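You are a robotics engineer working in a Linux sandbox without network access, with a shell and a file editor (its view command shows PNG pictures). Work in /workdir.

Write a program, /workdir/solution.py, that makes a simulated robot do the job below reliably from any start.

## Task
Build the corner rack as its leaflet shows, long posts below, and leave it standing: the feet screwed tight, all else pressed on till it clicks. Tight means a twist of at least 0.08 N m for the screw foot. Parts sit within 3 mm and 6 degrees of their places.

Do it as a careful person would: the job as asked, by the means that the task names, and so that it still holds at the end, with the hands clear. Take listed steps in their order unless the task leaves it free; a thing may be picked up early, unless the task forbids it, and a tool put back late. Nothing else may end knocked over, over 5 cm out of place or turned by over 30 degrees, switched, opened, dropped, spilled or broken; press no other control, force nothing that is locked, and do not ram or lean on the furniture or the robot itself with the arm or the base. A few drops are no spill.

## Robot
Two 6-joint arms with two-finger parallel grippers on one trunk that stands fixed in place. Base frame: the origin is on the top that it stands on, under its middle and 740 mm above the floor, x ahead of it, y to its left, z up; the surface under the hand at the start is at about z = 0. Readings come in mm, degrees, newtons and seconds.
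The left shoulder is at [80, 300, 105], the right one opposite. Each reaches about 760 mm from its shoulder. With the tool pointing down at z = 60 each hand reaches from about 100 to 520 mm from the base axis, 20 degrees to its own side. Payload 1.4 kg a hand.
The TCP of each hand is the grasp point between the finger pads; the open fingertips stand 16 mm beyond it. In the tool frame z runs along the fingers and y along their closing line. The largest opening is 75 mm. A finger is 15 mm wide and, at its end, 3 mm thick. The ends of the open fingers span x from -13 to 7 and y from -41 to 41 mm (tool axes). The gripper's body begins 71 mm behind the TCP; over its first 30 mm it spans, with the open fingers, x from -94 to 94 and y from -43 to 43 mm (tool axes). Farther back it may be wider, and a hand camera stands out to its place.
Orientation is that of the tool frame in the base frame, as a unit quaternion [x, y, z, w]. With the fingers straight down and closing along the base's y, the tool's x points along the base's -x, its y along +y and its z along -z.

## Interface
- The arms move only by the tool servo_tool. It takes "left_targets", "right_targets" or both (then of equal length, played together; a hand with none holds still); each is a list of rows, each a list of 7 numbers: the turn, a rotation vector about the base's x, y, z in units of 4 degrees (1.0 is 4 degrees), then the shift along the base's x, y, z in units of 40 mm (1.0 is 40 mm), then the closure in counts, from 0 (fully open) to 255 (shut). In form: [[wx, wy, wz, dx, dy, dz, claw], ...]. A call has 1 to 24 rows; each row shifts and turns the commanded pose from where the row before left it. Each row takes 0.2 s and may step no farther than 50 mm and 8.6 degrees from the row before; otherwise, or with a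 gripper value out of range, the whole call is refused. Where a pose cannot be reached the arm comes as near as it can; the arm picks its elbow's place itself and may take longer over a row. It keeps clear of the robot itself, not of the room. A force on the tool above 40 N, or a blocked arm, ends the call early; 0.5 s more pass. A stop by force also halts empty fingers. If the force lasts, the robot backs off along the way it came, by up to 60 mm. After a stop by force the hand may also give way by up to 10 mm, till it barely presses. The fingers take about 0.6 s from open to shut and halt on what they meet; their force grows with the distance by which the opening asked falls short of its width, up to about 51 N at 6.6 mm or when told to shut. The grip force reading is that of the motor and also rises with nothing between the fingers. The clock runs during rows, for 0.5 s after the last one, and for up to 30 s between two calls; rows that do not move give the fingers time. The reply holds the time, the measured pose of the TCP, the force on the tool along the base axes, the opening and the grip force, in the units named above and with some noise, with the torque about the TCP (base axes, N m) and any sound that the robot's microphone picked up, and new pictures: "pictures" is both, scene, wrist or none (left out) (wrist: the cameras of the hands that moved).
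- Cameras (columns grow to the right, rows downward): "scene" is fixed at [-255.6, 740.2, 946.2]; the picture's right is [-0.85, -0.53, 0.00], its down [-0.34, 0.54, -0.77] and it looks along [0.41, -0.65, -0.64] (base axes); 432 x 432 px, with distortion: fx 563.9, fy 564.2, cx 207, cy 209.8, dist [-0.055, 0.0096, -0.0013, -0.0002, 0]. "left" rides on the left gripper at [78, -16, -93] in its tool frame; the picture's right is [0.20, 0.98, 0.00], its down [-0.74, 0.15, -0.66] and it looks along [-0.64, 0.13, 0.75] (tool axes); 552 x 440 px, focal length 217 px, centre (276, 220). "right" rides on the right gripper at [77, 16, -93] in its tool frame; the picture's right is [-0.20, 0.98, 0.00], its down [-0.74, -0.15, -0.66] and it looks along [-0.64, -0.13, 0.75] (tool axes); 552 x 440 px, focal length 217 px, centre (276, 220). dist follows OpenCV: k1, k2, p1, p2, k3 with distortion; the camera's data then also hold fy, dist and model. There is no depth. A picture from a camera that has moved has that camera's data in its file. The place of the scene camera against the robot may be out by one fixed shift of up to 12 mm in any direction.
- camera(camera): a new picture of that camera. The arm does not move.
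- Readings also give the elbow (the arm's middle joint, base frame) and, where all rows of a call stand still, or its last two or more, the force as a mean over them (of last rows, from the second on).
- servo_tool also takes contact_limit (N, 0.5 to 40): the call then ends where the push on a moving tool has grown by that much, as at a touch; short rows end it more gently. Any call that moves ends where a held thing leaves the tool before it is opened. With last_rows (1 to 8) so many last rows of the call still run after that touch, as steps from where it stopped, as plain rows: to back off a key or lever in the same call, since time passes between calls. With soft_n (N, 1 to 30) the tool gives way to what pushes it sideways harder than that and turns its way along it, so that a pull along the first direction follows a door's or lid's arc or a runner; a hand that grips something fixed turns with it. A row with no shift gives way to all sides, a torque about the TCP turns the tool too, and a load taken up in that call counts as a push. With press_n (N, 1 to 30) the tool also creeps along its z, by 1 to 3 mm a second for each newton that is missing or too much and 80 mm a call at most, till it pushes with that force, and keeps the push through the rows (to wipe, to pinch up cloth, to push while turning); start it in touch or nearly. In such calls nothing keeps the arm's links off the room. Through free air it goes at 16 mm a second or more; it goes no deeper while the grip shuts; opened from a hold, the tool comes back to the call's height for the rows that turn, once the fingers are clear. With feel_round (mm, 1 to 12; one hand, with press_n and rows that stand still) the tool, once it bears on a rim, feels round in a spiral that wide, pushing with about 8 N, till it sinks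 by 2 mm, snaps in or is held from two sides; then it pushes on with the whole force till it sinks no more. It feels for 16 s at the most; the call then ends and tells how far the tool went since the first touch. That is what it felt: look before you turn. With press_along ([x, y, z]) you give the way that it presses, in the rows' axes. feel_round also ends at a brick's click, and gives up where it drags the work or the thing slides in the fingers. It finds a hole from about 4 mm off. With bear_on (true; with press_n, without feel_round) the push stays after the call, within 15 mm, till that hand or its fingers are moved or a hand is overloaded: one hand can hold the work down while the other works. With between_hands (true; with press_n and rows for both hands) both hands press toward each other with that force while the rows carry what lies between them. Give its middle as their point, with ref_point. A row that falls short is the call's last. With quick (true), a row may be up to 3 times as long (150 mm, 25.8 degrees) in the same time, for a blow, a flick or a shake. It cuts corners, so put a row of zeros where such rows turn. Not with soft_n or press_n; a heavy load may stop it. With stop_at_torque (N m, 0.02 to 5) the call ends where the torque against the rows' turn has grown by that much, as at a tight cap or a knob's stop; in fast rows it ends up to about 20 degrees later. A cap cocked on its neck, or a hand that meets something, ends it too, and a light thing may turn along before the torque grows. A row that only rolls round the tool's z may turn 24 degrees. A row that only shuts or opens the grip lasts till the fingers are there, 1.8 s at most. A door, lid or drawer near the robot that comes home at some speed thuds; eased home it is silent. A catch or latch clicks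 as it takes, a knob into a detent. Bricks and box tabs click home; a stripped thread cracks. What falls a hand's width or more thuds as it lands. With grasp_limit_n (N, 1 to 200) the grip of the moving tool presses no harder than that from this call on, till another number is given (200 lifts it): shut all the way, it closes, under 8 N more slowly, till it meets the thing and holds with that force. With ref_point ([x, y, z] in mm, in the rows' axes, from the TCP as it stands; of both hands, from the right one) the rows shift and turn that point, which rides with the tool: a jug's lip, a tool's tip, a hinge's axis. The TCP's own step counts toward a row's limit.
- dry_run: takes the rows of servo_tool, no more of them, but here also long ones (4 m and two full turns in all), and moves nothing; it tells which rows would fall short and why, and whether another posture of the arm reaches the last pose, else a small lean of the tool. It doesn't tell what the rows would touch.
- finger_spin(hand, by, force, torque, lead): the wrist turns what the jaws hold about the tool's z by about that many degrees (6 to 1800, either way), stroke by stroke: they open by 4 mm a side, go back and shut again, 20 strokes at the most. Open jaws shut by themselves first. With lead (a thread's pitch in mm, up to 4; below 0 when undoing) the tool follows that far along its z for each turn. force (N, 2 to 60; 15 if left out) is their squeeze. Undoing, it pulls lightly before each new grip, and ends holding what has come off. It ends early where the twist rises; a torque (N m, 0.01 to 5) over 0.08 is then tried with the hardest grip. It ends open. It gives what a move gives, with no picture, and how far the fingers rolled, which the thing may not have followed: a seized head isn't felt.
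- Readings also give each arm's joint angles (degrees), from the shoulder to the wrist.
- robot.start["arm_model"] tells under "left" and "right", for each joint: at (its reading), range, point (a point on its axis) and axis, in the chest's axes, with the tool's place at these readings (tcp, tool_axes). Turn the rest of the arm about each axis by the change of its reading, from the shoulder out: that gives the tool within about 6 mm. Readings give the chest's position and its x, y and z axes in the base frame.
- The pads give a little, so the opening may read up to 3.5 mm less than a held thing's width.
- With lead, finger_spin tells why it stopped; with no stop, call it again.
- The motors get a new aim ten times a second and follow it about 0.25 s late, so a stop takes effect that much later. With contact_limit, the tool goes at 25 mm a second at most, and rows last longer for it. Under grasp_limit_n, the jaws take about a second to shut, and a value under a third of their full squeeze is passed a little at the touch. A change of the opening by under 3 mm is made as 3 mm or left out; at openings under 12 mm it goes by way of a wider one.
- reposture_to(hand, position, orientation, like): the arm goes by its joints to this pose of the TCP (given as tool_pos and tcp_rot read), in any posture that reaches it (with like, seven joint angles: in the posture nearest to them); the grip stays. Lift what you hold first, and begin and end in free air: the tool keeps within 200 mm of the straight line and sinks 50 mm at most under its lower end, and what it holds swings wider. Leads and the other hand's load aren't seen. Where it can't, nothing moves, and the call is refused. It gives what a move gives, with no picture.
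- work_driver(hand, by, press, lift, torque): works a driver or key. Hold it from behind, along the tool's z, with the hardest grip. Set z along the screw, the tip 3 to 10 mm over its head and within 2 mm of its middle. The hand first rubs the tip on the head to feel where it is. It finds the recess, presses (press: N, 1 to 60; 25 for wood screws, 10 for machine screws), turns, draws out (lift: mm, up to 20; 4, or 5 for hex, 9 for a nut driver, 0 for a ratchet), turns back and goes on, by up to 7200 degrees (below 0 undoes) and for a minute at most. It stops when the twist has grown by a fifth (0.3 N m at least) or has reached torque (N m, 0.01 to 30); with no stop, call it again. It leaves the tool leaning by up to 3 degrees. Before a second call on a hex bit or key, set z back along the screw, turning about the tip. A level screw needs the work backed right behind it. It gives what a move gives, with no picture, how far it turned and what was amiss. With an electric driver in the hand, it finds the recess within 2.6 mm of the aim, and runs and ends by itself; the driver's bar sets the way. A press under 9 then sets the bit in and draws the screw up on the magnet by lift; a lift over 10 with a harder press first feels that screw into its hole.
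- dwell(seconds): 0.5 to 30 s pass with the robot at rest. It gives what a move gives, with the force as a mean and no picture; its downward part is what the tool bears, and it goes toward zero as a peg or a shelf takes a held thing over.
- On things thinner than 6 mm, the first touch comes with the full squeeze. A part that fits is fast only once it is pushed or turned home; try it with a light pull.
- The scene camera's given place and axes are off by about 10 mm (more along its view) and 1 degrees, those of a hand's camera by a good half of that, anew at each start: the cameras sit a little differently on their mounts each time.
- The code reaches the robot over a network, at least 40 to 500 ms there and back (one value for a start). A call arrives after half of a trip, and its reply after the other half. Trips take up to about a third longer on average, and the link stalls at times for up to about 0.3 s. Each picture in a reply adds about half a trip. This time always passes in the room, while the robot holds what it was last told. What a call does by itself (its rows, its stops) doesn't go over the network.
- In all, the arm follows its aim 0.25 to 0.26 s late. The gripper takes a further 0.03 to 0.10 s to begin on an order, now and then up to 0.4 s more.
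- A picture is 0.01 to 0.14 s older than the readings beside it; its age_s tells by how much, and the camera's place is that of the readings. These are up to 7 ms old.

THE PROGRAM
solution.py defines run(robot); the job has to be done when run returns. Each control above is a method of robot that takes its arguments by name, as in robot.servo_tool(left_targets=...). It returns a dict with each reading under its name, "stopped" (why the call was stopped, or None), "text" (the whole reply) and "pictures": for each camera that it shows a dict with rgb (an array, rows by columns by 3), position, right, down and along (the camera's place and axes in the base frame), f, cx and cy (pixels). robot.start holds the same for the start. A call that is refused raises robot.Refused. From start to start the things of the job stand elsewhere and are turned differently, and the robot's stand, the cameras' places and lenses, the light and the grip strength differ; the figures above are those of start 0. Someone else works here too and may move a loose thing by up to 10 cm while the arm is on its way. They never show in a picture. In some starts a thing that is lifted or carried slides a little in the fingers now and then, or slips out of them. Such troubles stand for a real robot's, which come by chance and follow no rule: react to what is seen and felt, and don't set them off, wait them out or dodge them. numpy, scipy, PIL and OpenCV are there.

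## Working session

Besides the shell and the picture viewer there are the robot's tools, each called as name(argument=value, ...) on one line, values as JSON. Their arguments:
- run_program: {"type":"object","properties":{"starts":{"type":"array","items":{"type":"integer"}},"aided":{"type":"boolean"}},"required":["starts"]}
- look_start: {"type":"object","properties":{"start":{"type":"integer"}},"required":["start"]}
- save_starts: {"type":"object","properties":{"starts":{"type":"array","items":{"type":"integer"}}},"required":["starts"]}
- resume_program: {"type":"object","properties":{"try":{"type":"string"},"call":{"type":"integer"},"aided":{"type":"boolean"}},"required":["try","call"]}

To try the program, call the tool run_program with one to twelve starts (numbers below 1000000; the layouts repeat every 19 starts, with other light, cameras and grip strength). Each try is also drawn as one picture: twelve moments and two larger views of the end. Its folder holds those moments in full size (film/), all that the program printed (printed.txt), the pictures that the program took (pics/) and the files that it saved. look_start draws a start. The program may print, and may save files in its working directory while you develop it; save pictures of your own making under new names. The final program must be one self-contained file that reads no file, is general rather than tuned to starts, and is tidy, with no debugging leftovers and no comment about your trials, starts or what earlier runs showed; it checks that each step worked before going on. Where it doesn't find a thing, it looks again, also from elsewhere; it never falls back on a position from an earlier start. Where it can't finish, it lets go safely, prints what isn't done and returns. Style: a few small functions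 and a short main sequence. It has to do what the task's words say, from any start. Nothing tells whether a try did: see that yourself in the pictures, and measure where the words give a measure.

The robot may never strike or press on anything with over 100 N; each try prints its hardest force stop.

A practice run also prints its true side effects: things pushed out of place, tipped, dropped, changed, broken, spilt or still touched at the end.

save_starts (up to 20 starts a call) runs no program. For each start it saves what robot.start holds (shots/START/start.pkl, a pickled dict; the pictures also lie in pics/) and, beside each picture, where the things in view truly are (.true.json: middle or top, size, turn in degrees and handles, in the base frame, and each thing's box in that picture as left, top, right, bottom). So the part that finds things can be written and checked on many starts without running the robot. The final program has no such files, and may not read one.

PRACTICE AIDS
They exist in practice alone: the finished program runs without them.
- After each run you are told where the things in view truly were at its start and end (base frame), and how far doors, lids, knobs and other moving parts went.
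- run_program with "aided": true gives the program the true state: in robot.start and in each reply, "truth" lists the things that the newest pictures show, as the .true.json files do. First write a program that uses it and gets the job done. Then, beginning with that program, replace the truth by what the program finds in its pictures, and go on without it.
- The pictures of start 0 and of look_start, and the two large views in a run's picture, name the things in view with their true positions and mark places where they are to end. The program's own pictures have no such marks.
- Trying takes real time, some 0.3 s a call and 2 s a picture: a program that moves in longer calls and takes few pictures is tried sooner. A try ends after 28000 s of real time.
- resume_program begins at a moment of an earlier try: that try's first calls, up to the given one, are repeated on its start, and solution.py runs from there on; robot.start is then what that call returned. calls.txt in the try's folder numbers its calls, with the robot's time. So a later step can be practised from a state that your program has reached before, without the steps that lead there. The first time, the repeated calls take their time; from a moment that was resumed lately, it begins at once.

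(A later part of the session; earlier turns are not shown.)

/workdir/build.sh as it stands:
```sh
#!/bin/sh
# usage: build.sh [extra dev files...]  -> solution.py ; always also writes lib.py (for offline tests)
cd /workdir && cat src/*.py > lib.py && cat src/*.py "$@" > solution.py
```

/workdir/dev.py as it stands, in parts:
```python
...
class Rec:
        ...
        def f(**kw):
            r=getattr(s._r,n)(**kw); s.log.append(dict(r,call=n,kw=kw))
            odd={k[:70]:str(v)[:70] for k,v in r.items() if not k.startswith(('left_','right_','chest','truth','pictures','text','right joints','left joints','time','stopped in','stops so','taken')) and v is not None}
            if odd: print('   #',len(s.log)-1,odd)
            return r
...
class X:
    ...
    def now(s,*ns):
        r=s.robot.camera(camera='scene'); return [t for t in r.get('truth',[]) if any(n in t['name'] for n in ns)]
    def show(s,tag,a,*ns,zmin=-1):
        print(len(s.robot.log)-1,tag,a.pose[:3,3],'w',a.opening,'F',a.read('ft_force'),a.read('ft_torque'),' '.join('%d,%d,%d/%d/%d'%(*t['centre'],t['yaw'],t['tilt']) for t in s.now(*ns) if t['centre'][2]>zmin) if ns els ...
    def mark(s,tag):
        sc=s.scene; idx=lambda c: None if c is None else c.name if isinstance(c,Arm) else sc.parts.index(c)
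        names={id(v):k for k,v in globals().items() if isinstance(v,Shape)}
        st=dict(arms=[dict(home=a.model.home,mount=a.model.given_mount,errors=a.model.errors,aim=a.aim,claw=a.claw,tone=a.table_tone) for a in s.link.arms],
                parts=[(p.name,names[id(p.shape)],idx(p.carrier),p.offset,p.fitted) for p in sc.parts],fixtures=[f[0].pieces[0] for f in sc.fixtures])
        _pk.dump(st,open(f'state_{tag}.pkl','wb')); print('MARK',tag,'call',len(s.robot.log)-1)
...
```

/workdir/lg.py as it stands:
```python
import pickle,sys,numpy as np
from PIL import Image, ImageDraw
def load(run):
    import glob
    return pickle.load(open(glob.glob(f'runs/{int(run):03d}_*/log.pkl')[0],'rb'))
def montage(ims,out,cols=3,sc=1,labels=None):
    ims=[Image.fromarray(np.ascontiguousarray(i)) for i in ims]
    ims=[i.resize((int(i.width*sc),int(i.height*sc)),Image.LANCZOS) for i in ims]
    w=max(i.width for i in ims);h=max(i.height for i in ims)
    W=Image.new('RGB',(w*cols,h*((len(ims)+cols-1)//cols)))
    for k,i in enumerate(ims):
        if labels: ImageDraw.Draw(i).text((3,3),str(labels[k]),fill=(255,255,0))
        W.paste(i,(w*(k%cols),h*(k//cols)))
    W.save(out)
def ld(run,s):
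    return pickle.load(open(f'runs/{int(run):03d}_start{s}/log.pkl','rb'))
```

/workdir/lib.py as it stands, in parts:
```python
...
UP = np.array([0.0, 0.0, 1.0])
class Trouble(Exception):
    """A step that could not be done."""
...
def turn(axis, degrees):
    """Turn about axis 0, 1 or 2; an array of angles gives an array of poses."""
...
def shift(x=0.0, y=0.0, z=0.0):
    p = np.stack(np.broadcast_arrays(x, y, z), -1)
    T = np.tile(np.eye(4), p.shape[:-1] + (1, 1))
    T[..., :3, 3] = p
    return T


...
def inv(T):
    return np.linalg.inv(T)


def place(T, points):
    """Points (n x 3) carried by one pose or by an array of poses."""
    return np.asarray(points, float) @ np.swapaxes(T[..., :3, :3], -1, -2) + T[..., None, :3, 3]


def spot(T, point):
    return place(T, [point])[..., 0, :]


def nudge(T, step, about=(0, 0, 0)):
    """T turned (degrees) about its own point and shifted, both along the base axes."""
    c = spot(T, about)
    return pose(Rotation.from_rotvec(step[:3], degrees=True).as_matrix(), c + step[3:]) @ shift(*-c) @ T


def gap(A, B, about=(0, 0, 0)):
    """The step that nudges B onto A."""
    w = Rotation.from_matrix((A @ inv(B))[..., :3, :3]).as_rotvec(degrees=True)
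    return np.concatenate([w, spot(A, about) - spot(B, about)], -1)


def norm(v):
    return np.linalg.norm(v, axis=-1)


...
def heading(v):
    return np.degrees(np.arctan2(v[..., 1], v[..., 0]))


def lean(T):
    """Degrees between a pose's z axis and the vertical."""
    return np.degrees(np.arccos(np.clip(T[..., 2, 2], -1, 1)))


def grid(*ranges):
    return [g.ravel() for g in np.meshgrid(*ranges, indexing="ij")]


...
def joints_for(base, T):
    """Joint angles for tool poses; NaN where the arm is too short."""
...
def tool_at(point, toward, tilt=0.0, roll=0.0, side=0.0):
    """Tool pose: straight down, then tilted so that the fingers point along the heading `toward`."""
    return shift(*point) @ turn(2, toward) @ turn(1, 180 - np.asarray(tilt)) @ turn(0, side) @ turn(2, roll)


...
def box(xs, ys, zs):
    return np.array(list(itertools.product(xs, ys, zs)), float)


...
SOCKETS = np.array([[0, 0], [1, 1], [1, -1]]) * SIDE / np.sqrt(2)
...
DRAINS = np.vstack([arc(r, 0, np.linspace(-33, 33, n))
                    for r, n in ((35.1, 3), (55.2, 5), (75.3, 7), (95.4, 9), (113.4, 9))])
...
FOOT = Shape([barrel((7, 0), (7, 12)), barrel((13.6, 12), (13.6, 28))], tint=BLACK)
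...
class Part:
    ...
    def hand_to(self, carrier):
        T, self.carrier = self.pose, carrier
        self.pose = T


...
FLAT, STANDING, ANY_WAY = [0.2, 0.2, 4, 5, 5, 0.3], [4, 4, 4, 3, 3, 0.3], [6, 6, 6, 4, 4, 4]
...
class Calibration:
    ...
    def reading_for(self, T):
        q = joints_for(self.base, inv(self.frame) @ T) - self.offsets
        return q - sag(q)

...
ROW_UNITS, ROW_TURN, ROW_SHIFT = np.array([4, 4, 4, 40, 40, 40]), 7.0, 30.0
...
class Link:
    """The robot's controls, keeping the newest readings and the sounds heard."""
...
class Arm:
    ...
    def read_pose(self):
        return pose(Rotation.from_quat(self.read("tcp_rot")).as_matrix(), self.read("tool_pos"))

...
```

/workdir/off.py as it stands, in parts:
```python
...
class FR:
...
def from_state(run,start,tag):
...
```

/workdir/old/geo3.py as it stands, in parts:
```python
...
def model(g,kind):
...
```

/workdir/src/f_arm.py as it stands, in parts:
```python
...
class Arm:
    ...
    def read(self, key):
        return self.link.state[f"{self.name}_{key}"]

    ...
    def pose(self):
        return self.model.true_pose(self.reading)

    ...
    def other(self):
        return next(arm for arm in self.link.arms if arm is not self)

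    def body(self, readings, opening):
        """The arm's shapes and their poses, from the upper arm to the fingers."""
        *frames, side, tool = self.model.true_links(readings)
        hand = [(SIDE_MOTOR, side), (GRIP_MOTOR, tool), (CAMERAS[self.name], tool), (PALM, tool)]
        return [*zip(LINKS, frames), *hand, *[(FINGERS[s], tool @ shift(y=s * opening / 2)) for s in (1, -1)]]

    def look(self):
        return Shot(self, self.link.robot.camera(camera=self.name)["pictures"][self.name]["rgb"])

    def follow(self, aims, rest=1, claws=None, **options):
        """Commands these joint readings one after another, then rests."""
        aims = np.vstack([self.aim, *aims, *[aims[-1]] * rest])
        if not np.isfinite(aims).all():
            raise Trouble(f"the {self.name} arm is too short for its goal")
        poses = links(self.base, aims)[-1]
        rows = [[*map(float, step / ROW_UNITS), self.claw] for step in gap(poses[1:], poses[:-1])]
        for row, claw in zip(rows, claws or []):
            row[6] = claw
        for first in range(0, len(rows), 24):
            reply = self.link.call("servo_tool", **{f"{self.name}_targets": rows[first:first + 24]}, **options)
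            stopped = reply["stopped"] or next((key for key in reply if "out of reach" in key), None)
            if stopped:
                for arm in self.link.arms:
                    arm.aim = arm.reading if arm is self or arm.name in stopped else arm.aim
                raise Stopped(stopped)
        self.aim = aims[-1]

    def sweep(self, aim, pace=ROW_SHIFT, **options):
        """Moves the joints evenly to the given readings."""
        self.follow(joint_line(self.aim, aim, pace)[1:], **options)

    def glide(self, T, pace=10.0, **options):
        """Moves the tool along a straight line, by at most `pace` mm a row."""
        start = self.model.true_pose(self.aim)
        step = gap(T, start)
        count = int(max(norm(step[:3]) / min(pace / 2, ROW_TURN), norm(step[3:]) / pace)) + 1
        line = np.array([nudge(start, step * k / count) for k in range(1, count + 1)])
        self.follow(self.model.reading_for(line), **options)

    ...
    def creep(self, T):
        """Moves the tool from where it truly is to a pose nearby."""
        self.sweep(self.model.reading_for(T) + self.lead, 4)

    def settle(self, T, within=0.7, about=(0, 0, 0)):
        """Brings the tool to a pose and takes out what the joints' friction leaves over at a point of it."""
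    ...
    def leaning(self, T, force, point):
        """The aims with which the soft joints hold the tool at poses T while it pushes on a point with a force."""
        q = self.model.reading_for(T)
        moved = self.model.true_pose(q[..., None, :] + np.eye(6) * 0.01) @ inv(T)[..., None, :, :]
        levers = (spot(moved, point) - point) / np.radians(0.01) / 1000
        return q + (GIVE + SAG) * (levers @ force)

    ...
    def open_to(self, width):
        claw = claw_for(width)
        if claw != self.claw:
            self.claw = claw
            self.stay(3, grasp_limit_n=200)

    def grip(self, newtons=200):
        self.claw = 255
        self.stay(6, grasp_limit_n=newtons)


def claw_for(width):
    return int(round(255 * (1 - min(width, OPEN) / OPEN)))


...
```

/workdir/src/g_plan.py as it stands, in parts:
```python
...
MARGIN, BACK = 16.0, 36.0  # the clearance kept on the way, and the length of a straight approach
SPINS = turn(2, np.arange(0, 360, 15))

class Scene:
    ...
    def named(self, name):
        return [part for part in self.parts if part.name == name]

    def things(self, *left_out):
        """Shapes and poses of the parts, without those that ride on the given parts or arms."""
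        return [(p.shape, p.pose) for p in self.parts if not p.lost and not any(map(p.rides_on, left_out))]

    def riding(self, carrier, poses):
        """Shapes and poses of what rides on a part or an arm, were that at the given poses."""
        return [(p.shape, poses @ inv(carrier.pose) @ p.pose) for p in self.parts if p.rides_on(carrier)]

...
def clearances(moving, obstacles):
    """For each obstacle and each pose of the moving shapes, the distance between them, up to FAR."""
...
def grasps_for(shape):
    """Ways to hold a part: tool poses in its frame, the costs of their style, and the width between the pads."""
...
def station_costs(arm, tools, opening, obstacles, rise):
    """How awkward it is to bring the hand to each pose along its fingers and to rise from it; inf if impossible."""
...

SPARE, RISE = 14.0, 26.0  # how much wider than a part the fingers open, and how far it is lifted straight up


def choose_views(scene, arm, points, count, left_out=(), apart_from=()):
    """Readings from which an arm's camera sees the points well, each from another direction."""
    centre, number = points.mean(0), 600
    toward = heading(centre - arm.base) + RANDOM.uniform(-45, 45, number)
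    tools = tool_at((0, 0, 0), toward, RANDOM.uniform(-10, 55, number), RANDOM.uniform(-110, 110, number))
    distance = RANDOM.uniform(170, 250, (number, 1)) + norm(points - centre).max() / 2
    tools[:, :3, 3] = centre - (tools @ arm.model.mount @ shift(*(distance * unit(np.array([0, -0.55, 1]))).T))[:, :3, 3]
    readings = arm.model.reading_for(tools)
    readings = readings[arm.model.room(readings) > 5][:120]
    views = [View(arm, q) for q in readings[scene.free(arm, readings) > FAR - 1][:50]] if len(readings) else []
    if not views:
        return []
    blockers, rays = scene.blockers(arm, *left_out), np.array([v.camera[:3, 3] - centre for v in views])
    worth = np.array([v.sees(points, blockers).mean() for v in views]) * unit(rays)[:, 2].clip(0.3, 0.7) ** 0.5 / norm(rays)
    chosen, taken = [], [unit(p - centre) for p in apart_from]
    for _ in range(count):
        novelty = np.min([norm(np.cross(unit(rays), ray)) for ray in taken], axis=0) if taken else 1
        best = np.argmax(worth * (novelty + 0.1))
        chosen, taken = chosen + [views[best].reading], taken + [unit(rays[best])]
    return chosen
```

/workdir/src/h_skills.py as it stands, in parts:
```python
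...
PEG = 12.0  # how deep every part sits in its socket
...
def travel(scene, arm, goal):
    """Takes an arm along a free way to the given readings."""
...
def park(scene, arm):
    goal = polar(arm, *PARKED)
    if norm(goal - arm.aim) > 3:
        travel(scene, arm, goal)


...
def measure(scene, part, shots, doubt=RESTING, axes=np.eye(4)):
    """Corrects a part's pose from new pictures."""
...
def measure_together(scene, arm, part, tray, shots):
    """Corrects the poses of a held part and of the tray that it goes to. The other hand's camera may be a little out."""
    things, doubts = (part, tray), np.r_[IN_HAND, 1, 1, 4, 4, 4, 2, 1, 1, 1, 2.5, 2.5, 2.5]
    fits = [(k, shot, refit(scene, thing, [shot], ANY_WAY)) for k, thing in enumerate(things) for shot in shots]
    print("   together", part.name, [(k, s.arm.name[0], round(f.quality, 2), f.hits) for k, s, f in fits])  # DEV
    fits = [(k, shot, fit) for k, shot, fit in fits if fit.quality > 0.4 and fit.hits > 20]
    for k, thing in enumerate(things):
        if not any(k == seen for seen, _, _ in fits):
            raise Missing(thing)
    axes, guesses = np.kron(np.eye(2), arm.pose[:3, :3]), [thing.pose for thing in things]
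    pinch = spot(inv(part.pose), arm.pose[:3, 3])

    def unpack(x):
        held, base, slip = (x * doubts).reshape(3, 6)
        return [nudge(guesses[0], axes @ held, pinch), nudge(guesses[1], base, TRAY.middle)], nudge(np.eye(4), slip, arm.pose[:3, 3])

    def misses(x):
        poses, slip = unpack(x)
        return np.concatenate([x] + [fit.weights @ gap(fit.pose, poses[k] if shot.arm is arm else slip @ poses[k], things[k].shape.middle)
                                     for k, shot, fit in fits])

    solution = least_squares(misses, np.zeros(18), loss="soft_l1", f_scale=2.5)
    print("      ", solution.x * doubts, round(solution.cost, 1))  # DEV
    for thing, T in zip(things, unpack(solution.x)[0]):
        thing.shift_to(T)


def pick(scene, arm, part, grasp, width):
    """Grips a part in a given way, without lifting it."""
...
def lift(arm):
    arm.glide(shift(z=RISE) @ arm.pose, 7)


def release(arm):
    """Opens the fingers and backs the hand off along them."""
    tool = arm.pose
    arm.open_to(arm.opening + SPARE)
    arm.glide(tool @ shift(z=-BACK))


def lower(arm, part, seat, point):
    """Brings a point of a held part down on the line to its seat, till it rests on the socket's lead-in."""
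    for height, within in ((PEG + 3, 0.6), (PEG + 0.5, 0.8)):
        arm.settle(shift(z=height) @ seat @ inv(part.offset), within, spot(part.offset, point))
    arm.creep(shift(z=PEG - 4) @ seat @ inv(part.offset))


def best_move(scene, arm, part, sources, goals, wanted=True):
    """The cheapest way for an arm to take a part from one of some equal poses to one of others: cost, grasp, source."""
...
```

```bash
cd /workdir
python3 - <<'EOF'
def sub(path,old,new,cnt=1):
    s=open(path).read(); assert s.count(old)>=1,(path,old[:50]); open(path,'w').write(s.replace(old,new,cnt))
sub('src/f_arm.py','''                for arm in self.link.arms:
                    arm.aim = arm.reading if arm is self or arm.name in stopped else arm.aim
''','''                self.aim, self.other.aim = self.reading, self.other.reading
''')
sub('src/h_skills.py','''    for height, within in ((PEG + 3, 0.6), (PEG + 0.5, 0.8)):
        arm.settle(shift(z=height) @ seat @ inv(part.offset), within, spot(part.offset, point))
    arm.creep(shift(z=PEG - 4) @ seat @ inv(part.offset))
''','''    for height, within in ((PEG + 5, 1.5), (PEG + 2.5, 0.6)):
        arm.settle(shift(z=height) @ seat @ inv(part.offset), within, spot(part.offset, point))
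    arm.creep(shift(z=PEG - 0.5) @ seat @ inv(part.offset))
''')
sub('src/h_skills.py','''    fits = [(k, shot, fit) for k, shot, fit in fits if fit.quality > 0.4 and fit.hits > 20]
''','''    fits = [(k, shot, fit) for k, shot, fit in fits if fit.quality > 0.4 and fit.hits > 20]
    fits = [entry for entry in fits if entry[1].arm is arm or sum(entry[1] is shot for _, shot, _ in fits) == 2]
''')
sub('src/g_plan.py','''def choose_views(''','''def touches(arm, points, tilts):
    """Tool poses that set the nearly shut fingertips on any of some points, from various sides."""
    k, toward, tilt, roll = grid(range(len(points)), [-25, 0, 25], tilts, [-90, -45, 0, 45, 90])
    tools = tool_at((0, 0, 0), heading(points[k] - arm.base) + toward, tilt, roll)
    tips = place(tools, box((-8, 6), (-3 - SHUT / 2, 3 + SHUT / 2), [17]))
    return shift(*(points[k] - np.c_[tips.mean(1)[:, :2], tips[..., 2].min(1)]).T) @ tools


def choose_views(''')
sub('src/g_plan.py','''SPARE, RISE = 14.0, 26.0  # how much wider than a part the fingers open, and how far it is lifted straight up


''','')
sub('src/g_plan.py','''SPINS = turn''','''SPARE, RISE = 14.0, 26.0  # how much wider than a part the fingers open, and how far it is lifted straight up
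SHUT = 4.0  # the opening of fingers that press on something
SPINS = turn''')
EOF
cat > src/i_feet.py <<'EOF'


# ---------------------------------------------------------------- screwing the feet in

FOOT_GRIP, FOOT_PUSH, HOLD_DOWN = 13, 3.0, 14.0  # newtons; the light grip slips on a tight foot before its thread can strip
FREE_TURNS, MOST_TURNS, TIGHT = 2050, 3400, 0.14  # degrees; N m on top of the twist of a running foot
TOOL_OVER_TRAY, ROLLS = 22.0, np.arange(-105, 106, 15)


def socket_tool(arm, tray, socket, height, roll):
    """The tool upright over a socket of the tray that lies upside down."""
    point = spot(tray, [*socket, -height])
    return tool_at(point, heading(point - arm.base), 0, roll)


def plan_screwing(scene, arm, tray, T, socket):
    """Cost, rolls of a stroke and the other hand's pose for screwing a foot into the tray if it lay at T."""
    obstacles = scene.things(tray, arm) + scene.riding(tray, T) + scene.fixtures
    tools = socket_tool(arm, T, socket, TOOL_OVER_TRAY, ROLLS)
    free = np.isfinite(station_costs(arm, tools, 42, obstacles, RISE))
    points = DRAINS[::3][norm(DRAINS[::3, :2] - socket) > 65]
    holds = touches(arm.other, place(T, points), [30, 40, 50])
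    costs = station_costs(arm.other, shift(z=6) @ holds, SHUT, obstacles, RISE)
    holds, costs = holds[np.isfinite(costs)], costs[np.isfinite(costs)]
    best = np.inf, None, None
    if free.any() and len(holds):
        holder, apart = arm.other.body(arm.other.model.reading_for(holds), SHUT)[2:], np.zeros((len(ROLLS), len(holds)))
        for k in np.flatnonzero(free):
            readings = arm.model.reading_for(np.array([tools[k], shift(z=BACK) @ tools[k]]))
            apart[k] = clearances(holder, [pair for q in readings for pair in arm.body(q, 42)[2:]]).min(0)
        for first, last in itertools.combinations(range(len(ROLLS)), 2):
            least = apart[first:last + 1].min(0)
            total = np.where(least > 10, costs + 25 / (np.abs(least) + 1) + 30 / (last - first), np.inf)
            if last - first > 3 and total.min() < best[0]:
                best = total.min(), ROLLS[first:last + 1], holds[total.argmin()]
    return best


def hold_down(scene, arm, tool):
    """Presses the fingertips on a flat thing."""
    arm.open_to(SHUT)
    travel(scene, arm, arm.model.reading_for(shift(z=RISE) @ tool))
    arm.settle(shift(z=3) @ tool, 1.5)
    arm.sweep(arm.leaning(tool, -HOLD_DOWN * UP, spot(tool, (0, 0, 17))), 5, rest=2)


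def twist(arm, tools):
    """Turns the gripped foot through these poses, bearing on it. Returns the twist that the wrist feels then."""
    arm.follow(arm.leaning(tools, -FOOT_PUSH * UP, tools[0, :3, 3]), rest=1, quick=True)
    return arm.read("ft_torque")[2]


def screw_tight(scene, arm, tray, socket, rolls):
    """Turns the gripped foot in, stroke by stroke; near the thread's end in short steps, till the twist rises."""
    height, running = arm.pose[2, 3] - tray.pose[2, 3], []
    for turned in range(0, MOST_TURNS, np.ptp(rolls)):
        tools = socket_tool(arm, tray.pose, socket, height, rolls)
        brisk = np.clip((FREE_TURNS - turned) // 15, 0, len(rolls) - 1)
        if brisk:
            running.append(twist(arm, tools[1:brisk + 1]))
            print("   twist", turned, running[-1], arm.pose[:3, 3] - tools[0, :3, 3], arm.opening)  # DEV
        for k in range(brisk + 1, len(rolls)):
            felt = twist(arm, tools[k:k + 1])
            print("      ", turned + 15 * k, felt, (arm.aim - arm.reading)[5].round(2), arm.pose[:3, 3] - tools[0, :3, 3]) if felt > 0.12 else 0  # DEV
            if felt > np.median(running) + TIGHT:
                return
        height = TOOL_OVER_TRAY
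        back = arm.model.reading_for(socket_tool(arm, tray.pose, socket, height, rolls[::-1]))
        arm.claw = claw_for(42)
        arm.follow([*np.linspace(arm.aim, back[0], 4)[[0, 0, 1, 2]], *back], quick=True)
        if len(running) % 3 == 0:
            measure(scene, tray, [arm.look()], FLAT)
        arm.claw = 255
        arm.follow([arm.model.reading_for(socket_tool(arm, tray.pose, socket, height, rolls[0]))], 5, grasp_limit_n=FOOT_GRIP)
    raise Trouble("a foot does not come tight")
EOF
cat > x3.py <<'EOF'
def experiment(robot):
    x=X(robot); L,R,sc=x.L,x.R,x.scene; tray,=sc.named('grey tray'); x.mark('stock')
    order=sorted(SOCKETS,key=lambda c:norm(spot(tray.pose,[*c,0])-R.base))
    for n,socket in enumerate(order):
        t0=_t.time(); cost,rolls,hold=plan_screwing(sc,R,tray,tray.pose,socket); print('plan',cost,rolls[[0,-1]],hold is not None and (hold[:3,3],lean(hold)),'T',x.link.state['time'],_t.time()-t0)
        G=grasps_for(FOOT)[0]; seat=lambda: tray.pose@shift(*socket,12)@turn(0,180)
        foot=[f for f in sc.named('foot') if f.carrier is not tray][0]
        cost,grasp,src=best_move(sc,R,foot,foot.pose@SPINS,seat()@SPINS,G[:,2,2]<-.999); foot.pose=src
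        pick(sc,R,foot,grasp,27.2); lift(R)
        hold_down(sc,L,hold)
        at=lambda h,roll: socket_tool(R,tray.pose,socket,h,roll)
        travel(sc,R,R.model.reading_for(at(34+12,rolls[0]))); measure_together(sc,R,foot,tray,[R.look()])
        held=at(0,rolls[0])@foot.offset; goal=min(seat()@turn(2,np.arange(0,360,2)),key=lambda T:norm(gap(T,held)[:3]))
        lower(R,foot,goal,(0,0,0)); x.show('low',R,'foot',zmin=40); print('   socket',spot(goal,(0,0,0)))
        foot.hand_to(tray); foot.pose=goal; foot.fitted=True
        screw_tight(sc,R,tray,socket,rolls); x.show('tight',R,'foot','grey',zmin=10)
        if n==2:
            R.grip(); base=R.aim
            for d in (1,2,3,4,5,6,7,8):
                R.follow([base+[0,0,0,0,0,d]],rest=2); print('strip',d,(R.aim-R.reading)[5].round(2),R.read('ft_torque')[2],[(t['centre'][2],t['yaw']) for t in x.now('foot','grey')])
        R.follow([R.reading]); release(R); L.sweep(L.model.reading_for(hold)); L.glide(shift(z=RISE)@hold); park(sc,L); x.mark(f'foot{n}')
EOF
./build.sh dev.py x3.py
```

```text
(no output)
```

run_program(starts=[1,3,0], aided=true)

```text
start 1: the program ran to its end; ended at 164 s after 79 calls; force stops 0; side effects: rk low is still touched; rk foot0 is still touched; picture: runs/022_start1/film.png
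truly, at the start (base frame, mm): grey corner tray middle [314.0, -177.0, 15.0], turned 96.0 degrees; screw foot middle [209.0, -363.0, 23.0], turned -97.0 degrees; screw foot middle [202.0, -419.0, 23.0], turned -97.0 degrees; screw foot middle [195.0, -474.0, 23.0], turned -97.0 degrees; long post middle [376.0, -383.0, 59.0], turned -97.0 degrees; long post middle [369.0, -439.0, 59.0], turned -97.0 degrees; long post middle [362.0, -495.0, 59.0], turned -97.0 degrees; pink corner tray middle [175.0, 57.0, 15.0], turned -92.0 degrees; short post middle [320.0, -377.0, 43.0], turned -97.0 degrees; short post middle [313.0, -432.0, 43.0], turned -97.0 degrees; short post middle [307.0, -488.0, 43.0], turned -97.0 degrees; white corner tray middle [404.0, 62.0, 15.0], turned 96.0 degrees; post finial middle [451.0, -352.0, 11.0], turned 156.0 degrees; post finial middle [544.0, -459.0, 11.0], turned -67.0 degrees; guard rail middle [451.0, -183.0, 4.0], turned 65.0 degrees; drawer knob middle [380.0, 270.0, 20.0], turned -90.0 degrees
truly, at the end (base frame, mm): grey corner tray middle [308.0, -175.0, 15.0], turned 97.0 degrees; screw foot middle [210.0, -363.0, 47.0], turned -97.0 degrees; screw foot middle [202.0, -419.0, 23.0], turned -97.0 degrees; screw foot middle [195.0, -474.0, 23.0], turned -97.0 degrees; long post middle [376.0, -383.0, 59.0], turned -97.0 degrees; long post middle [369.0, -439.0, 59.0], turned -97.0 degrees; long post middle [362.0, -495.0, 59.0], turned -97.0 degrees; pink corner tray middle [175.0, 57.0, 15.0], turned -92.0 degrees; short post middle [320.0, -377.0, 43.0], turned -97.0 degrees; short post middle [313.0, -432.0, 43.0], turned -97.0 degrees; short post middle [307.0, -488.0, 43.0], turned -97.0 degrees; white corner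 tray middle [404.0, 62.0, 15.0], turned 96.0 degrees; post finial middle [451.0, -352.0, 11.0], turned 156.0 degrees; post finial middle [148.0, -428.0, 11.0], turned 129.0 degrees; post finial middle [544.0, -459.0, 11.0], turned -67.0 degrees; guard rail middle [451.0, -183.0, 4.0], turned 65.0 degrees
MARK stock call 62
plan 3.9788086096986235 [-105  105] (array([ 259.1, -139.5,   44.8]), np.float64(130.0)) T 96.6 3.6237282752990723
   measure foot q0.63 h44 [ 0.2 -0.1  0.1 -0.2 -0.7 -0. ]
   gripped foot at 25.8
   # 79 {'stopped': 'stopped in row 15 (left hand): the arm was blocked (hand on something '}
Traceback (most recent call last):
  File "solution.py", line 1476, in run
    try: experiment(robot)
         ~~~~~~~~~~^^^^^^^
  File "solution.py", line 1511, in experiment
    hold_down(sc,L,hold)
    ~~~~~~~~~^^^^^^^^^^^
  File "solution.py", line 1426, in hold_down
    arm.sweep(arm.leaning(tool, -HOLD_DOWN * UP, spot(tool, (0, 0, 17))), 5, rest=2)
    ~~~~~~~~~^^^^^^^^^^^^^^^^^^^^^^^^^^^^^^^^^^^^^^^^^^^^^^^^^^^^^^^^^^^^^^^^^^^^^^^
  File "solution.py", line 906, in sweep
    self.follow(joint_line(self.aim, aim, pace)[1:], **options)
    ~~~~~~~~~~~^^^^^^^^^^^^^^^^^^^^^^^^^^^^^^^^^^^^^^^^^^^^^^^^
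  File "solution.py", line 901, in follow
    raise Stopped(stopped)
<run_path>.Stopped: stopped in row 15 (left hand): the arm was blocked (hand on something outside); the commanded pose is now the measured one

calls 80 real 131

start 3: the program ran to its end; ended at 159 s after 76 calls; force stops 0; side effects: rk low is still touched; rk foot0 is still touched; picture: runs/022_start3/film.png
truly, at the start (base frame, mm): grey corner tray middle [298.0, -189.0, 15.0], turned 91.0 degrees; screw foot middle [270.0, -354.0, 23.0], turned -90.0 degrees; screw foot middle [270.0, -410.0, 23.0], turned -90.0 degrees; screw foot middle [270.0, -466.0, 23.0], turned -90.0 degrees; long post middle [438.0, -354.0, 59.0], turned -90.0 degrees; long post middle [438.0, -410.0, 59.0], turned -90.0 degrees; long post middle [438.0, -466.0, 59.0], turned -90.0 degrees; pink corner tray middle [173.0, 56.0, 15.0], turned 74.0 degrees; short post middle [382.0, -354.0, 43.0], turned -90.0 degrees; short post middle [382.0, -410.0, 43.0], turned -90.0 degrees; short post middle [382.0, -466.0, 43.0], turned -90.0 degrees; white corner tray middle [406.0, 85.0, 15.0], turned -99.0 degrees; post finial middle [495.0, -222.0, 11.0], turned 76.0 degrees; post finial middle [197.0, -414.0, 11.0], turned 58.0 degrees; post finial middle [302.0, -522.0, 11.0], turned -54.0 degrees; guard rail middle [489.0, -410.0, 30.0], turned -90.0 degrees
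truly, at the end (base frame, mm): grey corner tray middle [296.0, -188.0, 15.0], turned 91.0 degrees; screw foot middle [270.0, -355.0, 46.0], turned -90.0 degrees; screw foot middle [270.0, -410.0, 23.0], turned -90.0 degrees; screw foot middle [270.0, -466.0, 23.0], turned -90.0 degrees; long post middle [438.0, -354.0, 59.0], turned -90.0 degrees; long post middle [438.0, -410.0, 59.0], turned -90.0 degrees; long post middle [438.0, -466.0, 59.0], turned -90.0 degrees; pink corner tray middle [173.0, 56.0, 15.0], turned 74.0 degrees; short post middle [382.0, -354.0, 43.0], turned -90.0 degrees; short post middle [382.0, -410.0, 43.0], turned -90.0 degrees; short post middle [382.0, -466.0, 43.0], turned -90.0 degrees; white corner tray middle [406.0, 85.0, 15.0], turned -99.0 degrees; post finial middle [495.0, -222.0, 11.0], turned 76.0 degrees; post finial middle [197.0, -414.0, 11.0], turned 58.0 degrees; post finial middle [302.0, -522.0, 11.0], turned -54.0 degrees; guard rail middle [489.0, -410.0, 30.0], turned -90.0 degrees
MARK stock call 62
plan 3.8674962596273845 [-105  105] (array([ 246.1, -147.3,   44.8]), np.float64(130.0)) T 97.1 3.2638845443725586
   measure foot q0.66 h46 [ 0.4  0.3 -0.3  1.  -1.3 -0.1]
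   gripped foot at 26.4
   # 76 {'stopped': 'stopped in row 24 (left hand): the arm was blocked (hand on something '}
Traceback (most recent call last):
  File "solution.py", line 1476, in run
    try: experiment(robot)
         ~~~~~~~~~~^^^^^^^
  File "solution.py", line 1511, in experiment
    hold_down(sc,L,hold)
    ~~~~~~~~~^^^^^^^^^^^
  File "solution.py", line 1426, in hold_down
    arm.sweep(arm.leaning(tool, -HOLD_DOWN * UP, spot(tool, (0, 0, 17))), 5, rest=2)
    ~~~~~~~~~^^^^^^^^^^^^^^^^^^^^^^^^^^^^^^^^^^^^^^^^^^^^^^^^^^^^^^^^^^^^^^^^^^^^^^^
  File "solution.py", line 906, in sweep
    self.follow(joint_line(self.aim, aim, pace)[1:], **options)
    ~~~~~~~~~~~^^^^^^^^^^^^^^^^^^^^^^^^^^^^^^^^^^^^^^^^^^^^^^^^
  File "solution.py", line 901, in follow
    raise Stopped(stopped)
<run_path>.Stopped: stopped in row 24 (left hand): the arm was blocked (hand on something outside); the commanded pose is now the measured one

calls 77 real 129

start 0: the program ran to its end; ended at 341 s after 138 calls; force stops 0; side effects: none; picture: runs/022_start0/film.png
truly, at the start (base frame, mm): grey corner tray middle [407.0, -135.0, 15.0], turned 70.0 degrees; screw foot middle [270.0, -304.0, 23.0], turned -90.0 degrees; screw foot middle [270.0, -360.0, 23.0], turned -90.0 degrees; screw foot middle [270.0, -416.0, 23.0], turned -90.0 degrees; long post middle [438.0, -304.0, 59.0], turned -90.0 degrees; long post middle [438.0, -360.0, 59.0], turned -90.0 degrees; long post middle [438.0, -416.0, 59.0], turned -90.0 degrees; pink corner tray middle [267.0, 128.0, 15.0], turned -95.0 degrees; short post middle [382.0, -304.0, 43.0], turned -90.0 degrees; short post middle [382.0, -360.0, 43.0], turned -90.0 degrees; short post middle [382.0, -416.0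, 43.0], turned -90.0 degrees; white corner tray middle [461.0, 124.0, 15.0], turned -92.0 degrees; post finial middle [545.0, -390.0, 11.0], turned 137.0 degrees; post finial middle [199.0, -200.0, 11.0], turned -10.0 degrees; post finial middle [218.0, -394.0, 11.0], turned -96.0 degrees; guard rail middle [451.0, -480.0, 4.0], turned 177.0 degrees
truly, at the end (base frame, mm): grey corner tray middle [403.0, -133.0, 15.0], turned 71.0 degrees; screw foot middle [348.0, -209.0, 32.0], turned -60.0 degrees; screw foot middle [270.0, -360.0, 23.0], turned -90.0 degrees; screw foot middle [270.0, -416.0, 23.0], turned -90.0 degrees; long post middle [438.0, -304.0, 59.0], turned -90.0 degrees; long post middle [438.0, -360.0, 59.0], turned -90.0 degrees; long post middle [438.0, -416.0, 59.0], turned -90.0 degrees; pink corner tray middle [267.0, 128.0, 15.0], turned -95.0 degrees; short post middle [382.0, -304.0, 43.0], turned -90.0 degrees; short post middle [382.0, -360.0, 43.0], turned -90.0 degrees; short post middle [382.0, -416.0, 43.0], turned -90.0 degrees; white corner tray middle [461.0, 124.0, 15.0], turned -92.0 degrees; post finial middle [199.0, -200.0, 11.0], turned -10.0 degrees; post finial middle [218.0, -394.0, 11.0], turned -96.0 degrees; guard rail middle [451.0, -480.0, 4.0], turned 177.0 degrees; post block middle [375.0, -360.0, 11.0], turned -90.0 degrees
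MARK stock call 62
plan 3.91262187872453 [-105  105] (array([371.5, -76.6,  44.8]), np.float64(130.0)) T 108.6 4.184765577316284
   measure foot q0.64 h46 [ 0.2  0.1  0.3  0.6 -0.5 -0.1]
   gripped foot at 26.6
   together foot [(0, 'r', 0.59, 53), (1, 'r', 0.95, 259)]
       [-0.3 -0.8  0.  -0.2 -0.2  1.7 -1.1 -3.   0.4 -1.3  2.1  2.2  0.   0.   0.   0.   0.   0. ] 5.6
89 low [ 347.7 -208.8   66. ] w 26.6 F [0.7, -0.1, 0.5] [0.0, 0.01, 0.01] 348,-209,47/-58/176
   socket [ 349.9 -209.1   18.8]
   twist 0 0.01 [ 1.2 -0.9  0.2] 26.6
   twist 210 0.06 [-0.5  2.1 -2.6] 27.4
   twist 420 0.06 [-0.9  2.  -2.9] 27.4
   measure grey tray q0.93 h186 [ 0.  -0.1  0.3 -2.   1.8  0.3]
   twist 630 0.08 [ 0.3  0.  -3.8] 27.7
   twist 840 0.01 [ 0.5 -0.5 -3.5] 27.4
   twist 1050 0.09 [ 0.6 -0.3 -3.4] 27.2
   measure grey tray q0.94 h189 [-0.  -0.   0.5 -0.6  0.6 -0. ]
   twist 1260 0.03 [ 0.4 -0.6 -4.4] 27.4
   twist 1470 0.05 [ 0.1  0.7 -3.3] 26.9
   twist 1680 0.06 [-0.   1.1 -4.2] 26.9
   measure grey tray q0.95 h190 [-0.1  0.   0.3 -1.2  0.5 -0.1]
   twist 1890 0.05 [-0.5  0.1 -3.6] 26.6
       2130 0.15 0.45 [-0.1  0.  -3. ]
       2145 0.14 1.09 [ 0.  -0.8 -3.1]
       2160 0.31 1.4 [ 0.8  0.9 -3.6]
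131 tight [ 346.3 -205.5   49.4] w 27.2 F [3.4, 0.0, 2.6] [0.0, -0.01, 0.31] 402,-131,16/71/178 346,-207,32/-60/179 270,-360,23/-90/180 270,-416,23/-90/180
MARK foot0 call 138
Traceback (most recent call last):
  File "solution.py", line 1476, in run
    try: experiment(robot)
         ~~~~~~~~~~^^^^^^^
  File "solution.py", line 1506, in experiment
    t0=_t.time(); cost,rolls,hold=plan_screwing(sc,R,tray,tray.pose,socket); print('plan',cost,rolls[[0,-1]],hold is not None and (hold[:3,3],lean(hold)),'T',x.link.state['time'],_t.time()-t0)
                                                                                               ~~~~~^^^^^^^^
TypeError: 'NoneType' object is not subscriptable

calls 139 real 228
```

```bash
cd /workdir && cat > t.py <<'EOF'
from off import *
np.set_printoptions(precision=1)
for run,st,k in((22,1,79),(22,3,76),(22,0,77)):
    sc,(A,R),L=from_state(run,st,'stock'); link=R.link
    cmd=None
    for j,r in enumerate(L[:k+4]):
        if 'right_tool_pos' not in r: continue
        link.state=r
        if cmd is None: cmd=A.read_pose
        rows=r['kw'].get('left_targets',[]); c0=cmd; cs=[]
        for row in rows: cmd=nudge(cmd,np.array(row[:6])*ROW_UNITS); cs.append(cmd)
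        if j>=k-2 and rows: print(st,j,len(rows),'t',r['time'],'cmd-read',gap(cmd,A.read_pose),'lag',joints_for(A.base,cmd)-A.reading,'read',A.read_pose[:3,3],r['left_ft_force'],r.get('left_mean force'),r['stopped'], [round(norm(gap(c,c0)[3:])) for c in cs[::3]])
    if st==1: print(L[k]['text'][-700:])
EOF
python3 t.py; grep -l "blocked" runs/*/printed.txt; python3 - <<'EOF'
import pickle,glob
for f in sorted(glob.glob('/workdir/runs/01[0-8]*/log.pkl')):
    try: L=pickle.load(open(f,'rb'))
    except Exception as e: continue
    for k,r in enumerate(L):
        if r.get('stopped') and 'blocked' in r['stopped']: print(f[14:24],k,r['stopped'][:40],{a:(len(b) if hasattr(b,'__len__') else b) for a,b in r['kw'].items()})
EOF
```

```text
1 77 3 t 153.7 cmd-read [ 0.4  0.2  0.3 -2.8  0.4 -2.1] lag [-0.5 -0.1  0.3  0.1 -0.6 -0.5] read [ 256.6 -145.2   56.2] [1.3, -0.2, 1.4] None None [2]
1 78 24 t 159.3 cmd-read [ 17.6   8.5  -1.2 -35.2  58.9 -79.8] lag [-0.3  3.5  3.5 12.7 -0.9  2. ] read [ 248.9 -139.9   48.4] [-1.0, -1.3, 10.8] None None [5, 20, 34, 49, 63, 77, 91, 105]
1 79 15 t 163.6 cmd-read [  29.7   14.2   -2.2  -62.9  102.5 -119.3] lag [-0.7  5.7  5.3 22.4 -2.3  3.4] read [ 250.  -142.2   55.8] [0.5, 1.6, 1.6] [1.79, -2.64, 15.3] stopped in row 15 (left hand): the arm was blocked (hand on something outside); the commanded pose is now the measured one [5, 18, 32, 45, 59]
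-12.3, 77.9, 81.1]
left_elbow: [114.0, 214.9, 355.9]
right_tool_pos: [211.0, -367.2, 67.2]
right_tcp_rot: [-0.578, 0.816, -0.014, -0.013]
right_ft_force: [-0.3, 0.9, 0.4]
right_mean force: [0.24, 0.8, -0.99]
right_ft_torque: [0.03, 0.01, 0.01]
right_gripper_width: 25.8
right_grip_force: 52.8
right_joint angles: [-6.8, -22.4, 0.0, 136.0, 66.4, 92.1, -77.3]
right_elbow: [-20.1, -290.0, 349.0]
left joints allow a turn about the tool's z of: [200.0, -30.0]
chest position: [0.1, 0.1, 105.0]
chest axes: [[1.0, 0.0001, 0.0], [-0.0001, 1.0, 0.0], [0.0, 0.0, 1.0]]
stops so far: 1
stopped in row 15 (left hand): the arm was blocked (hand on something outside); the commanded pose is now the measured one
3 74 4 t 151.0 cmd-read [-0.   0.1 -0.2 -2.1 -0.3 -3.1] lag [-0.2  0.3  0.4 -0.7  0.1 -0.1] read [ 254.5 -146.4   47. ] [0.3, -0.7, 1.3] None None [8, 23]
3 75 2 t 152.2 cmd-read [-0.2  0.1 -0.4 -2.3 -0.7 -2.9] lag [-0.2  0.4  0.4 -0.9  0.2  0. ] read [ 252.5 -146.3   43.8] [0.3, -0.1, 0.8] None None [4]
3 76 24 t 158.5 cmd-read [ 20.1   9.3  -2.1 -41.5  67.5 -85.8] lag [-0.4  3.8  3.5 15.2 -1.   2.9] read [ 249.2 -146.9   44.8] [-0.1, 0.1, 0.3] None stopped in row 24 (left hand): the arm was blocked (hand on something outside); the commanded pose is now the measured one [5, 20, 34, 49, 63, 77, 91, 105]
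0 75 24 t 169.6 cmd-read [ 16.3  11.8   0.7 -44.6  49.9 -80.9] lag [-0.   4.7  3.6 12.3 -5.5  2.8] read [365.8 -74.1  40.2] [0.8, -0.9, 13.4] None None [5, 20, 34, 49, 63, 78, 92, 106]
0 76 3 t 171.2 cmd-read [ 17.1  12.4   0.8 -47.   52.2 -83.7] lag [-0.1  4.9  3.8 12.7 -5.8  2.7] read [365.8 -73.7  40. ] [0.5, -1.1, 13.9] [-0.65, -1.29, 13.7] None [5]
runs/008_start2/printed.txt
runs/017_start0/printed.txt
runs/018_start0/printed.txt
runs/022_start1/printed.txt
runs/022_start3/printed.txt
017_start0 82 stopped in row 16 (left hand): the arm w {'left_targets': 16}
018_start0 87 stopped in row 24 (right hand): the arm  {'right_targets': 24}
```

```bash
cd /workdir && cat > t.py <<'EOF'
from off import *
np.set_printoptions(precision=1)
for run,st in((17,0),(18,0),(16,0),(15,0)):
    L=ld(run,st); link=Link(FR(L)); cmd={a.name:a.read_pose for a in link.arms}
    for j,r in enumerate(L):
        if 'right_tool_pos' not in r: continue
        link.state=r
        for A in link.arms:
            rows=r['kw'].get(A.name+'_targets',[]); c0=cmd[A.name]; n=len(rows)
            if r.get('stopped') and 'row ' in r['stopped']: n=int(r['stopped'].split('row ')[1].split()[0].strip(':'))
            for row in rows[:n]: cmd[A.name]=nudge(cmd[A.name],np.array(row[:6])*ROW_UNITS)
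            g=gap(cmd[A.name],A.read_pose)
            if rows and (norm(g[3:])>28 or r['stopped']): print(run,j,A.name[0],n,len(rows),'t',r['time'],'lead %.0f mm %.0f deg'%(norm(g[3:]),norm(g[:3])),'moved %.0f'%norm(gap(cmd[A.name],c0)[3:]),'lag',joints_for(A.base,cmd[A.name])-A.reading,r[A.name+'_ft_force'][2],r.get(A.name+'_mean force'),(r['stopped'] or '')[:50],[k for k in r['kw'] if 'targ' not in k])
        if r.get('stopped'): cmd={a.name:a.read_pose for a in link.arms}
EOF
python3 t.py | head -50
```

```text
17 81 l 24 24 t 163.4 lead 89 mm 16 deg moved 69 lag [-0.2  4.1  2.9  9.4  1.4  1. ] 12.3 None  []
17 82 l 16 16 t 168.1 lead 133 mm 25 deg moved 36 lag [-0.4  5.9  4.1 15.2  1.7  1.1] 1.1 [0.28, -1.04, 14.77] stopped in row 16 (left hand): the arm was blocked []
17 85 r 14 14 t 174.9 lead 66 mm 16 deg moved 66 lag [ 3.4  3.5  4.2  6.8 -2.4 -3.2] 16.3 None  []
17 86 r 2 2 t 176.3 lead 85 mm 21 deg moved 23 lag [ 4.1  4.7  5.2  9.3 -4.4 -4.3] 20.1 None  []
17 87 r 2 2 t 177.7 lead 86 mm 21 deg moved 0 lag [ 4.1  4.8  5.2  9.3 -4.3 -4.1] 20.0 [8.49, -11.63, 19.75]  []
17 88 r 2 2 t 179.1 lead 86 mm 21 deg moved 0 lag [ 4.   4.7  5.2  9.3 -4.3 -4.1] 19.3 [8.38, -11.5, 19.82]  []
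17 89 r 2 2 t 180.5 lead 86 mm 21 deg moved 0 lag [ 4.   4.7  5.2  9.3 -4.3 -4.1] 20.6 [8.44, -11.73, 19.96]  []
17 90 r 2 2 t 181.9 lead 86 mm 21 deg moved 0 lag [ 4.   4.7  5.2  9.3 -4.3 -4.1] 20.0 [8.48, -11.78, 19.79]  []
17 92 r 14 14 t 186.4 lead 73 mm 16 deg moved 21 lag [ 3.3  4.9  4.8  5.4 -3.3 -2.3] 20.2 [4.17, -11.38, 20.14]  []
17 96 l 24 24 t 200.4 lead 60 mm 10 deg moved 69 lag [ 0.1  2.8  2.8  4.5  0.3 -0.3] 8.4 None  []
17 97 l 24 24 t 206.2 lead 113 mm 20 deg moved 58 lag [-0.1  5.3  4.5 10.4  0.7 -0.2] 18.2 [0.23, -0.23, 18.29]  []
17 99 r 20 20 t 211.9 lead 39 mm 9 deg moved 50 lag [ 2.7 -1.   1.2  6.3 -4.3 -2.4] -1.2 None  []
17 100 r 7 7 t 216.3 lead 40 mm 10 deg moved 0 lag [ 2.5 -0.5  0.6  7.2 -4.9 -2.3] -2.8 [8.77, -5.49, -2.87]  ['grasp_limit_n']
17 101 r 3 3 t 218.3 lead 40 mm 10 deg moved 0 lag [ 2.5 -0.5  0.6  7.1 -4.9 -2.3] -2.3 [10.9, -4.22, -2.07]  []
18 6 r 24 24 t 16.8 lead 32 mm 4 deg moved 35 lag [ 0.   2.6  1.5 -7.5 -2.4 -0.3] 11.8 None  []
18 7 r 21 21 t 22.0 lead 60 mm 8 deg moved 29 lag [  0.6   5.2   2.  -13.7  -3.6  -0.8] 22.7 None  []
18 8 r 6 6 t 24.2 lead 60 mm 8 deg moved 0 lag [  0.6   5.2   2.  -13.7  -3.6  -0.8] 23.2 [-0.37, -5.04, 22.65]  []
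18 13 r 22 22 t 38.2 lead 59 mm 8 deg moved 62 lag [  0.7   5.    2.2 -13.7  -3.8  -0.6] 21.7 None  []
18 14 r 6 6 t 40.4 lead 59 mm 8 deg moved 0 lag [  0.6   5.1   2.1 -13.6  -3.8  -0.6] 22.3 [-1.52, -6.69, 22.02]  []
18 24 r 6 6 t 58.7 lead 32 mm 4 deg moved 17 lag [ 0.1  2.6  1.3 -7.3 -2.3 -0.3] 12.3 None  []
18 25 r 6 6 t 60.9 lead 48 mm 6 deg moved 16 lag [  0.4   4.    1.9 -11.   -3.1  -0.5] 17.1 None  []
18 26 r 5 5 t 62.9 lead 61 mm 8 deg moved 13 lag [  0.7   5.2   2.2 -14.   -3.6  -0.6] 21.7 None  []
18 27 r 6 6 t 65.1 lead 61 mm 8 deg moved 0 lag [  0.7   5.    2.4 -14.2  -3.7  -0.6] 22.8 [-3.29, -8.22, 22.24]  []
18 39 r 3 3 t 85.5 lead 32 mm 4 deg moved 8 lag [-0.   2.7  1.3 -7.3 -2.6 -0.5] 11.6 None  []
18 40 r 3 3 t 87.0 lead 40 mm 5 deg moved 8 lag [ 0.3  3.3  1.7 -9.1 -2.7 -0.2] 15.4 None  []
18 41 r 3 3 t 88.9 lead 48 mm 6 deg moved 8 lag [  0.6   4.    1.9 -10.9  -2.8  -0.2] 15.7 None  []
18 42 r 3 3 t 90.5 lead 56 mm 7 deg moved 8 lag [  0.7   4.7   2.2 -12.8  -3.3  -0.3] 19.7 None  []
18 43 r 2 2 t 92.0 lead 61 mm 8 deg moved 5 lag [  0.6   5.2   2.3 -13.9  -3.9  -0.7] 23.9 None  []
18 44 r 6 6 t 94.1 lead 61 mm 8 deg moved 0 lag [  0.6   5.2   2.3 -13.9  -3.9  -0.7] 23.6 [-0.87, -5.65, 23.33]  []
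18 53 r 9 9 t 110.7 lead 60 mm 8 deg moved 64 lag [  0.5   5.    2.4 -14.1  -3.9  -0.6] 21.5 None  []
18 54 r 6 6 t 112.9 lead 60 mm 8 deg moved 0 lag [  0.5   5.    2.4 -14.1  -3.9  -0.6] 21.7 [-2.57, -7.43, 22.31]  []
18 64 r 2 2 t 129.6 lead 41 mm 5 deg moved 14 lag [ 0.2  3.4  1.7 -9.3 -2.7 -0.3] 14.1 None  []
18 65 r 2 2 t 131.0 lead 54 mm 7 deg moved 14 lag [  0.4   4.6   2.1 -12.4  -3.4  -0.6] 20.6 None  []
18 66 r 1 1 t 132.2 lead 61 mm 8 deg moved 7 lag [  0.7   5.2   2.4 -14.   -3.5  -0.5] 23.1 None  []
18 67 r 6 6 t 134.5 lead 61 mm 8 deg moved 0 lag [  0.7   5.2   2.4 -14.   -3.5  -0.5] 23.1 [-1.26, -5.78, 23.33]  []
18 76 r 23 23 t 154.0 lead 60 mm 8 deg moved 64 lag [  0.5   5.1   2.2 -13.7  -4.1  -0.7] 23.9 None  ['soft_n']
18 77 r 6 6 t 156.2 lead 60 mm 8 deg moved 0 lag [  0.5   5.1   2.2 -13.7  -4.1  -0.7] 23.7 [-0.97, -5.52, 23.18]  []
18 84 r 24 24 t 176.7 lead 37 mm 7 deg moved 36 lag [-0.3  1.6  1.6  3.8  0.3 -0.2] 7.3 None  []
18 85 r 24 24 t 182.5 lead 69 mm 13 deg moved 35 lag [-0.2  2.7  3.1  7.6  0.7  0. ] 13.1 None  []
18 86 r 24 24 t 188.3 lead 100 mm 20 deg moved 34 lag [-0.4  3.9  4.5 11.6  1.  -0.2] 16.5 None  []
18 87 r 24 24 t 194.6 lead 141 mm 29 deg moved 33 lag [-0.6  5.4  5.9 17.6  1.4 -0.6] 2.9 None stopped in row 24 (right hand): the arm was blocke []
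18 96 r 24 24 t 213.6 lead 63 mm 12 deg moved 70 lag [-0.1  2.8  3.3  5.8  0.7  0.3] 17.8 None  []
18 97 r 24 24 t 219.4 lead 120 mm 24 deg moved 67 lag [-0.5  4.4  5.6 14.5  1.3  0.3] 26.2 None  []
18 98 r 12 12 t 222.8 lead 150 mm 31 deg moved 32 lag [-0.6  5.3  7.1 18.6  1.9 -0. ] 32.7 None  []
18 99 r 6 6 t 225.0 lead 150 mm 31 deg moved 0 lag [-0.6  5.3  7.1 18.6  1.9  0. ] 33.0 [-2.42, 2.18, 32.77]  []
18 109 r 6 6 t 246.4 lead 31 mm 5 deg moved 18 lag [-0.1  1.8  1.8  1.7  0.5  0.4] 12.9 None  []
18 110 r 6 6 t 248.6 lead 47 mm 9 deg moved 17 lag [-0.2  2.4  2.5  3.9  0.5  0.3] 16.3 None  []
18 111 r 6 6 t 250.8 lead 62 mm 12 deg moved 17 lag [-0.2  2.9  3.1  5.9  0.7  0.2] 17.9 None  []
18 112 r 6 6 t 253.0 lead 77 mm 15 deg moved 17 lag [-0.2  3.4  3.6  8.1  1.   0.3] 20.6 None  []
18 113 r 6 6 t 255.2 lead 89 mm 18 deg moved 17 lag [-0.4  3.5  4.1 10.1  1.1  0.5] 21.2 None  []Exception ignored on flushing sys.stdout:
BrokenPipeError: [Errno 32] Broken pipe
```

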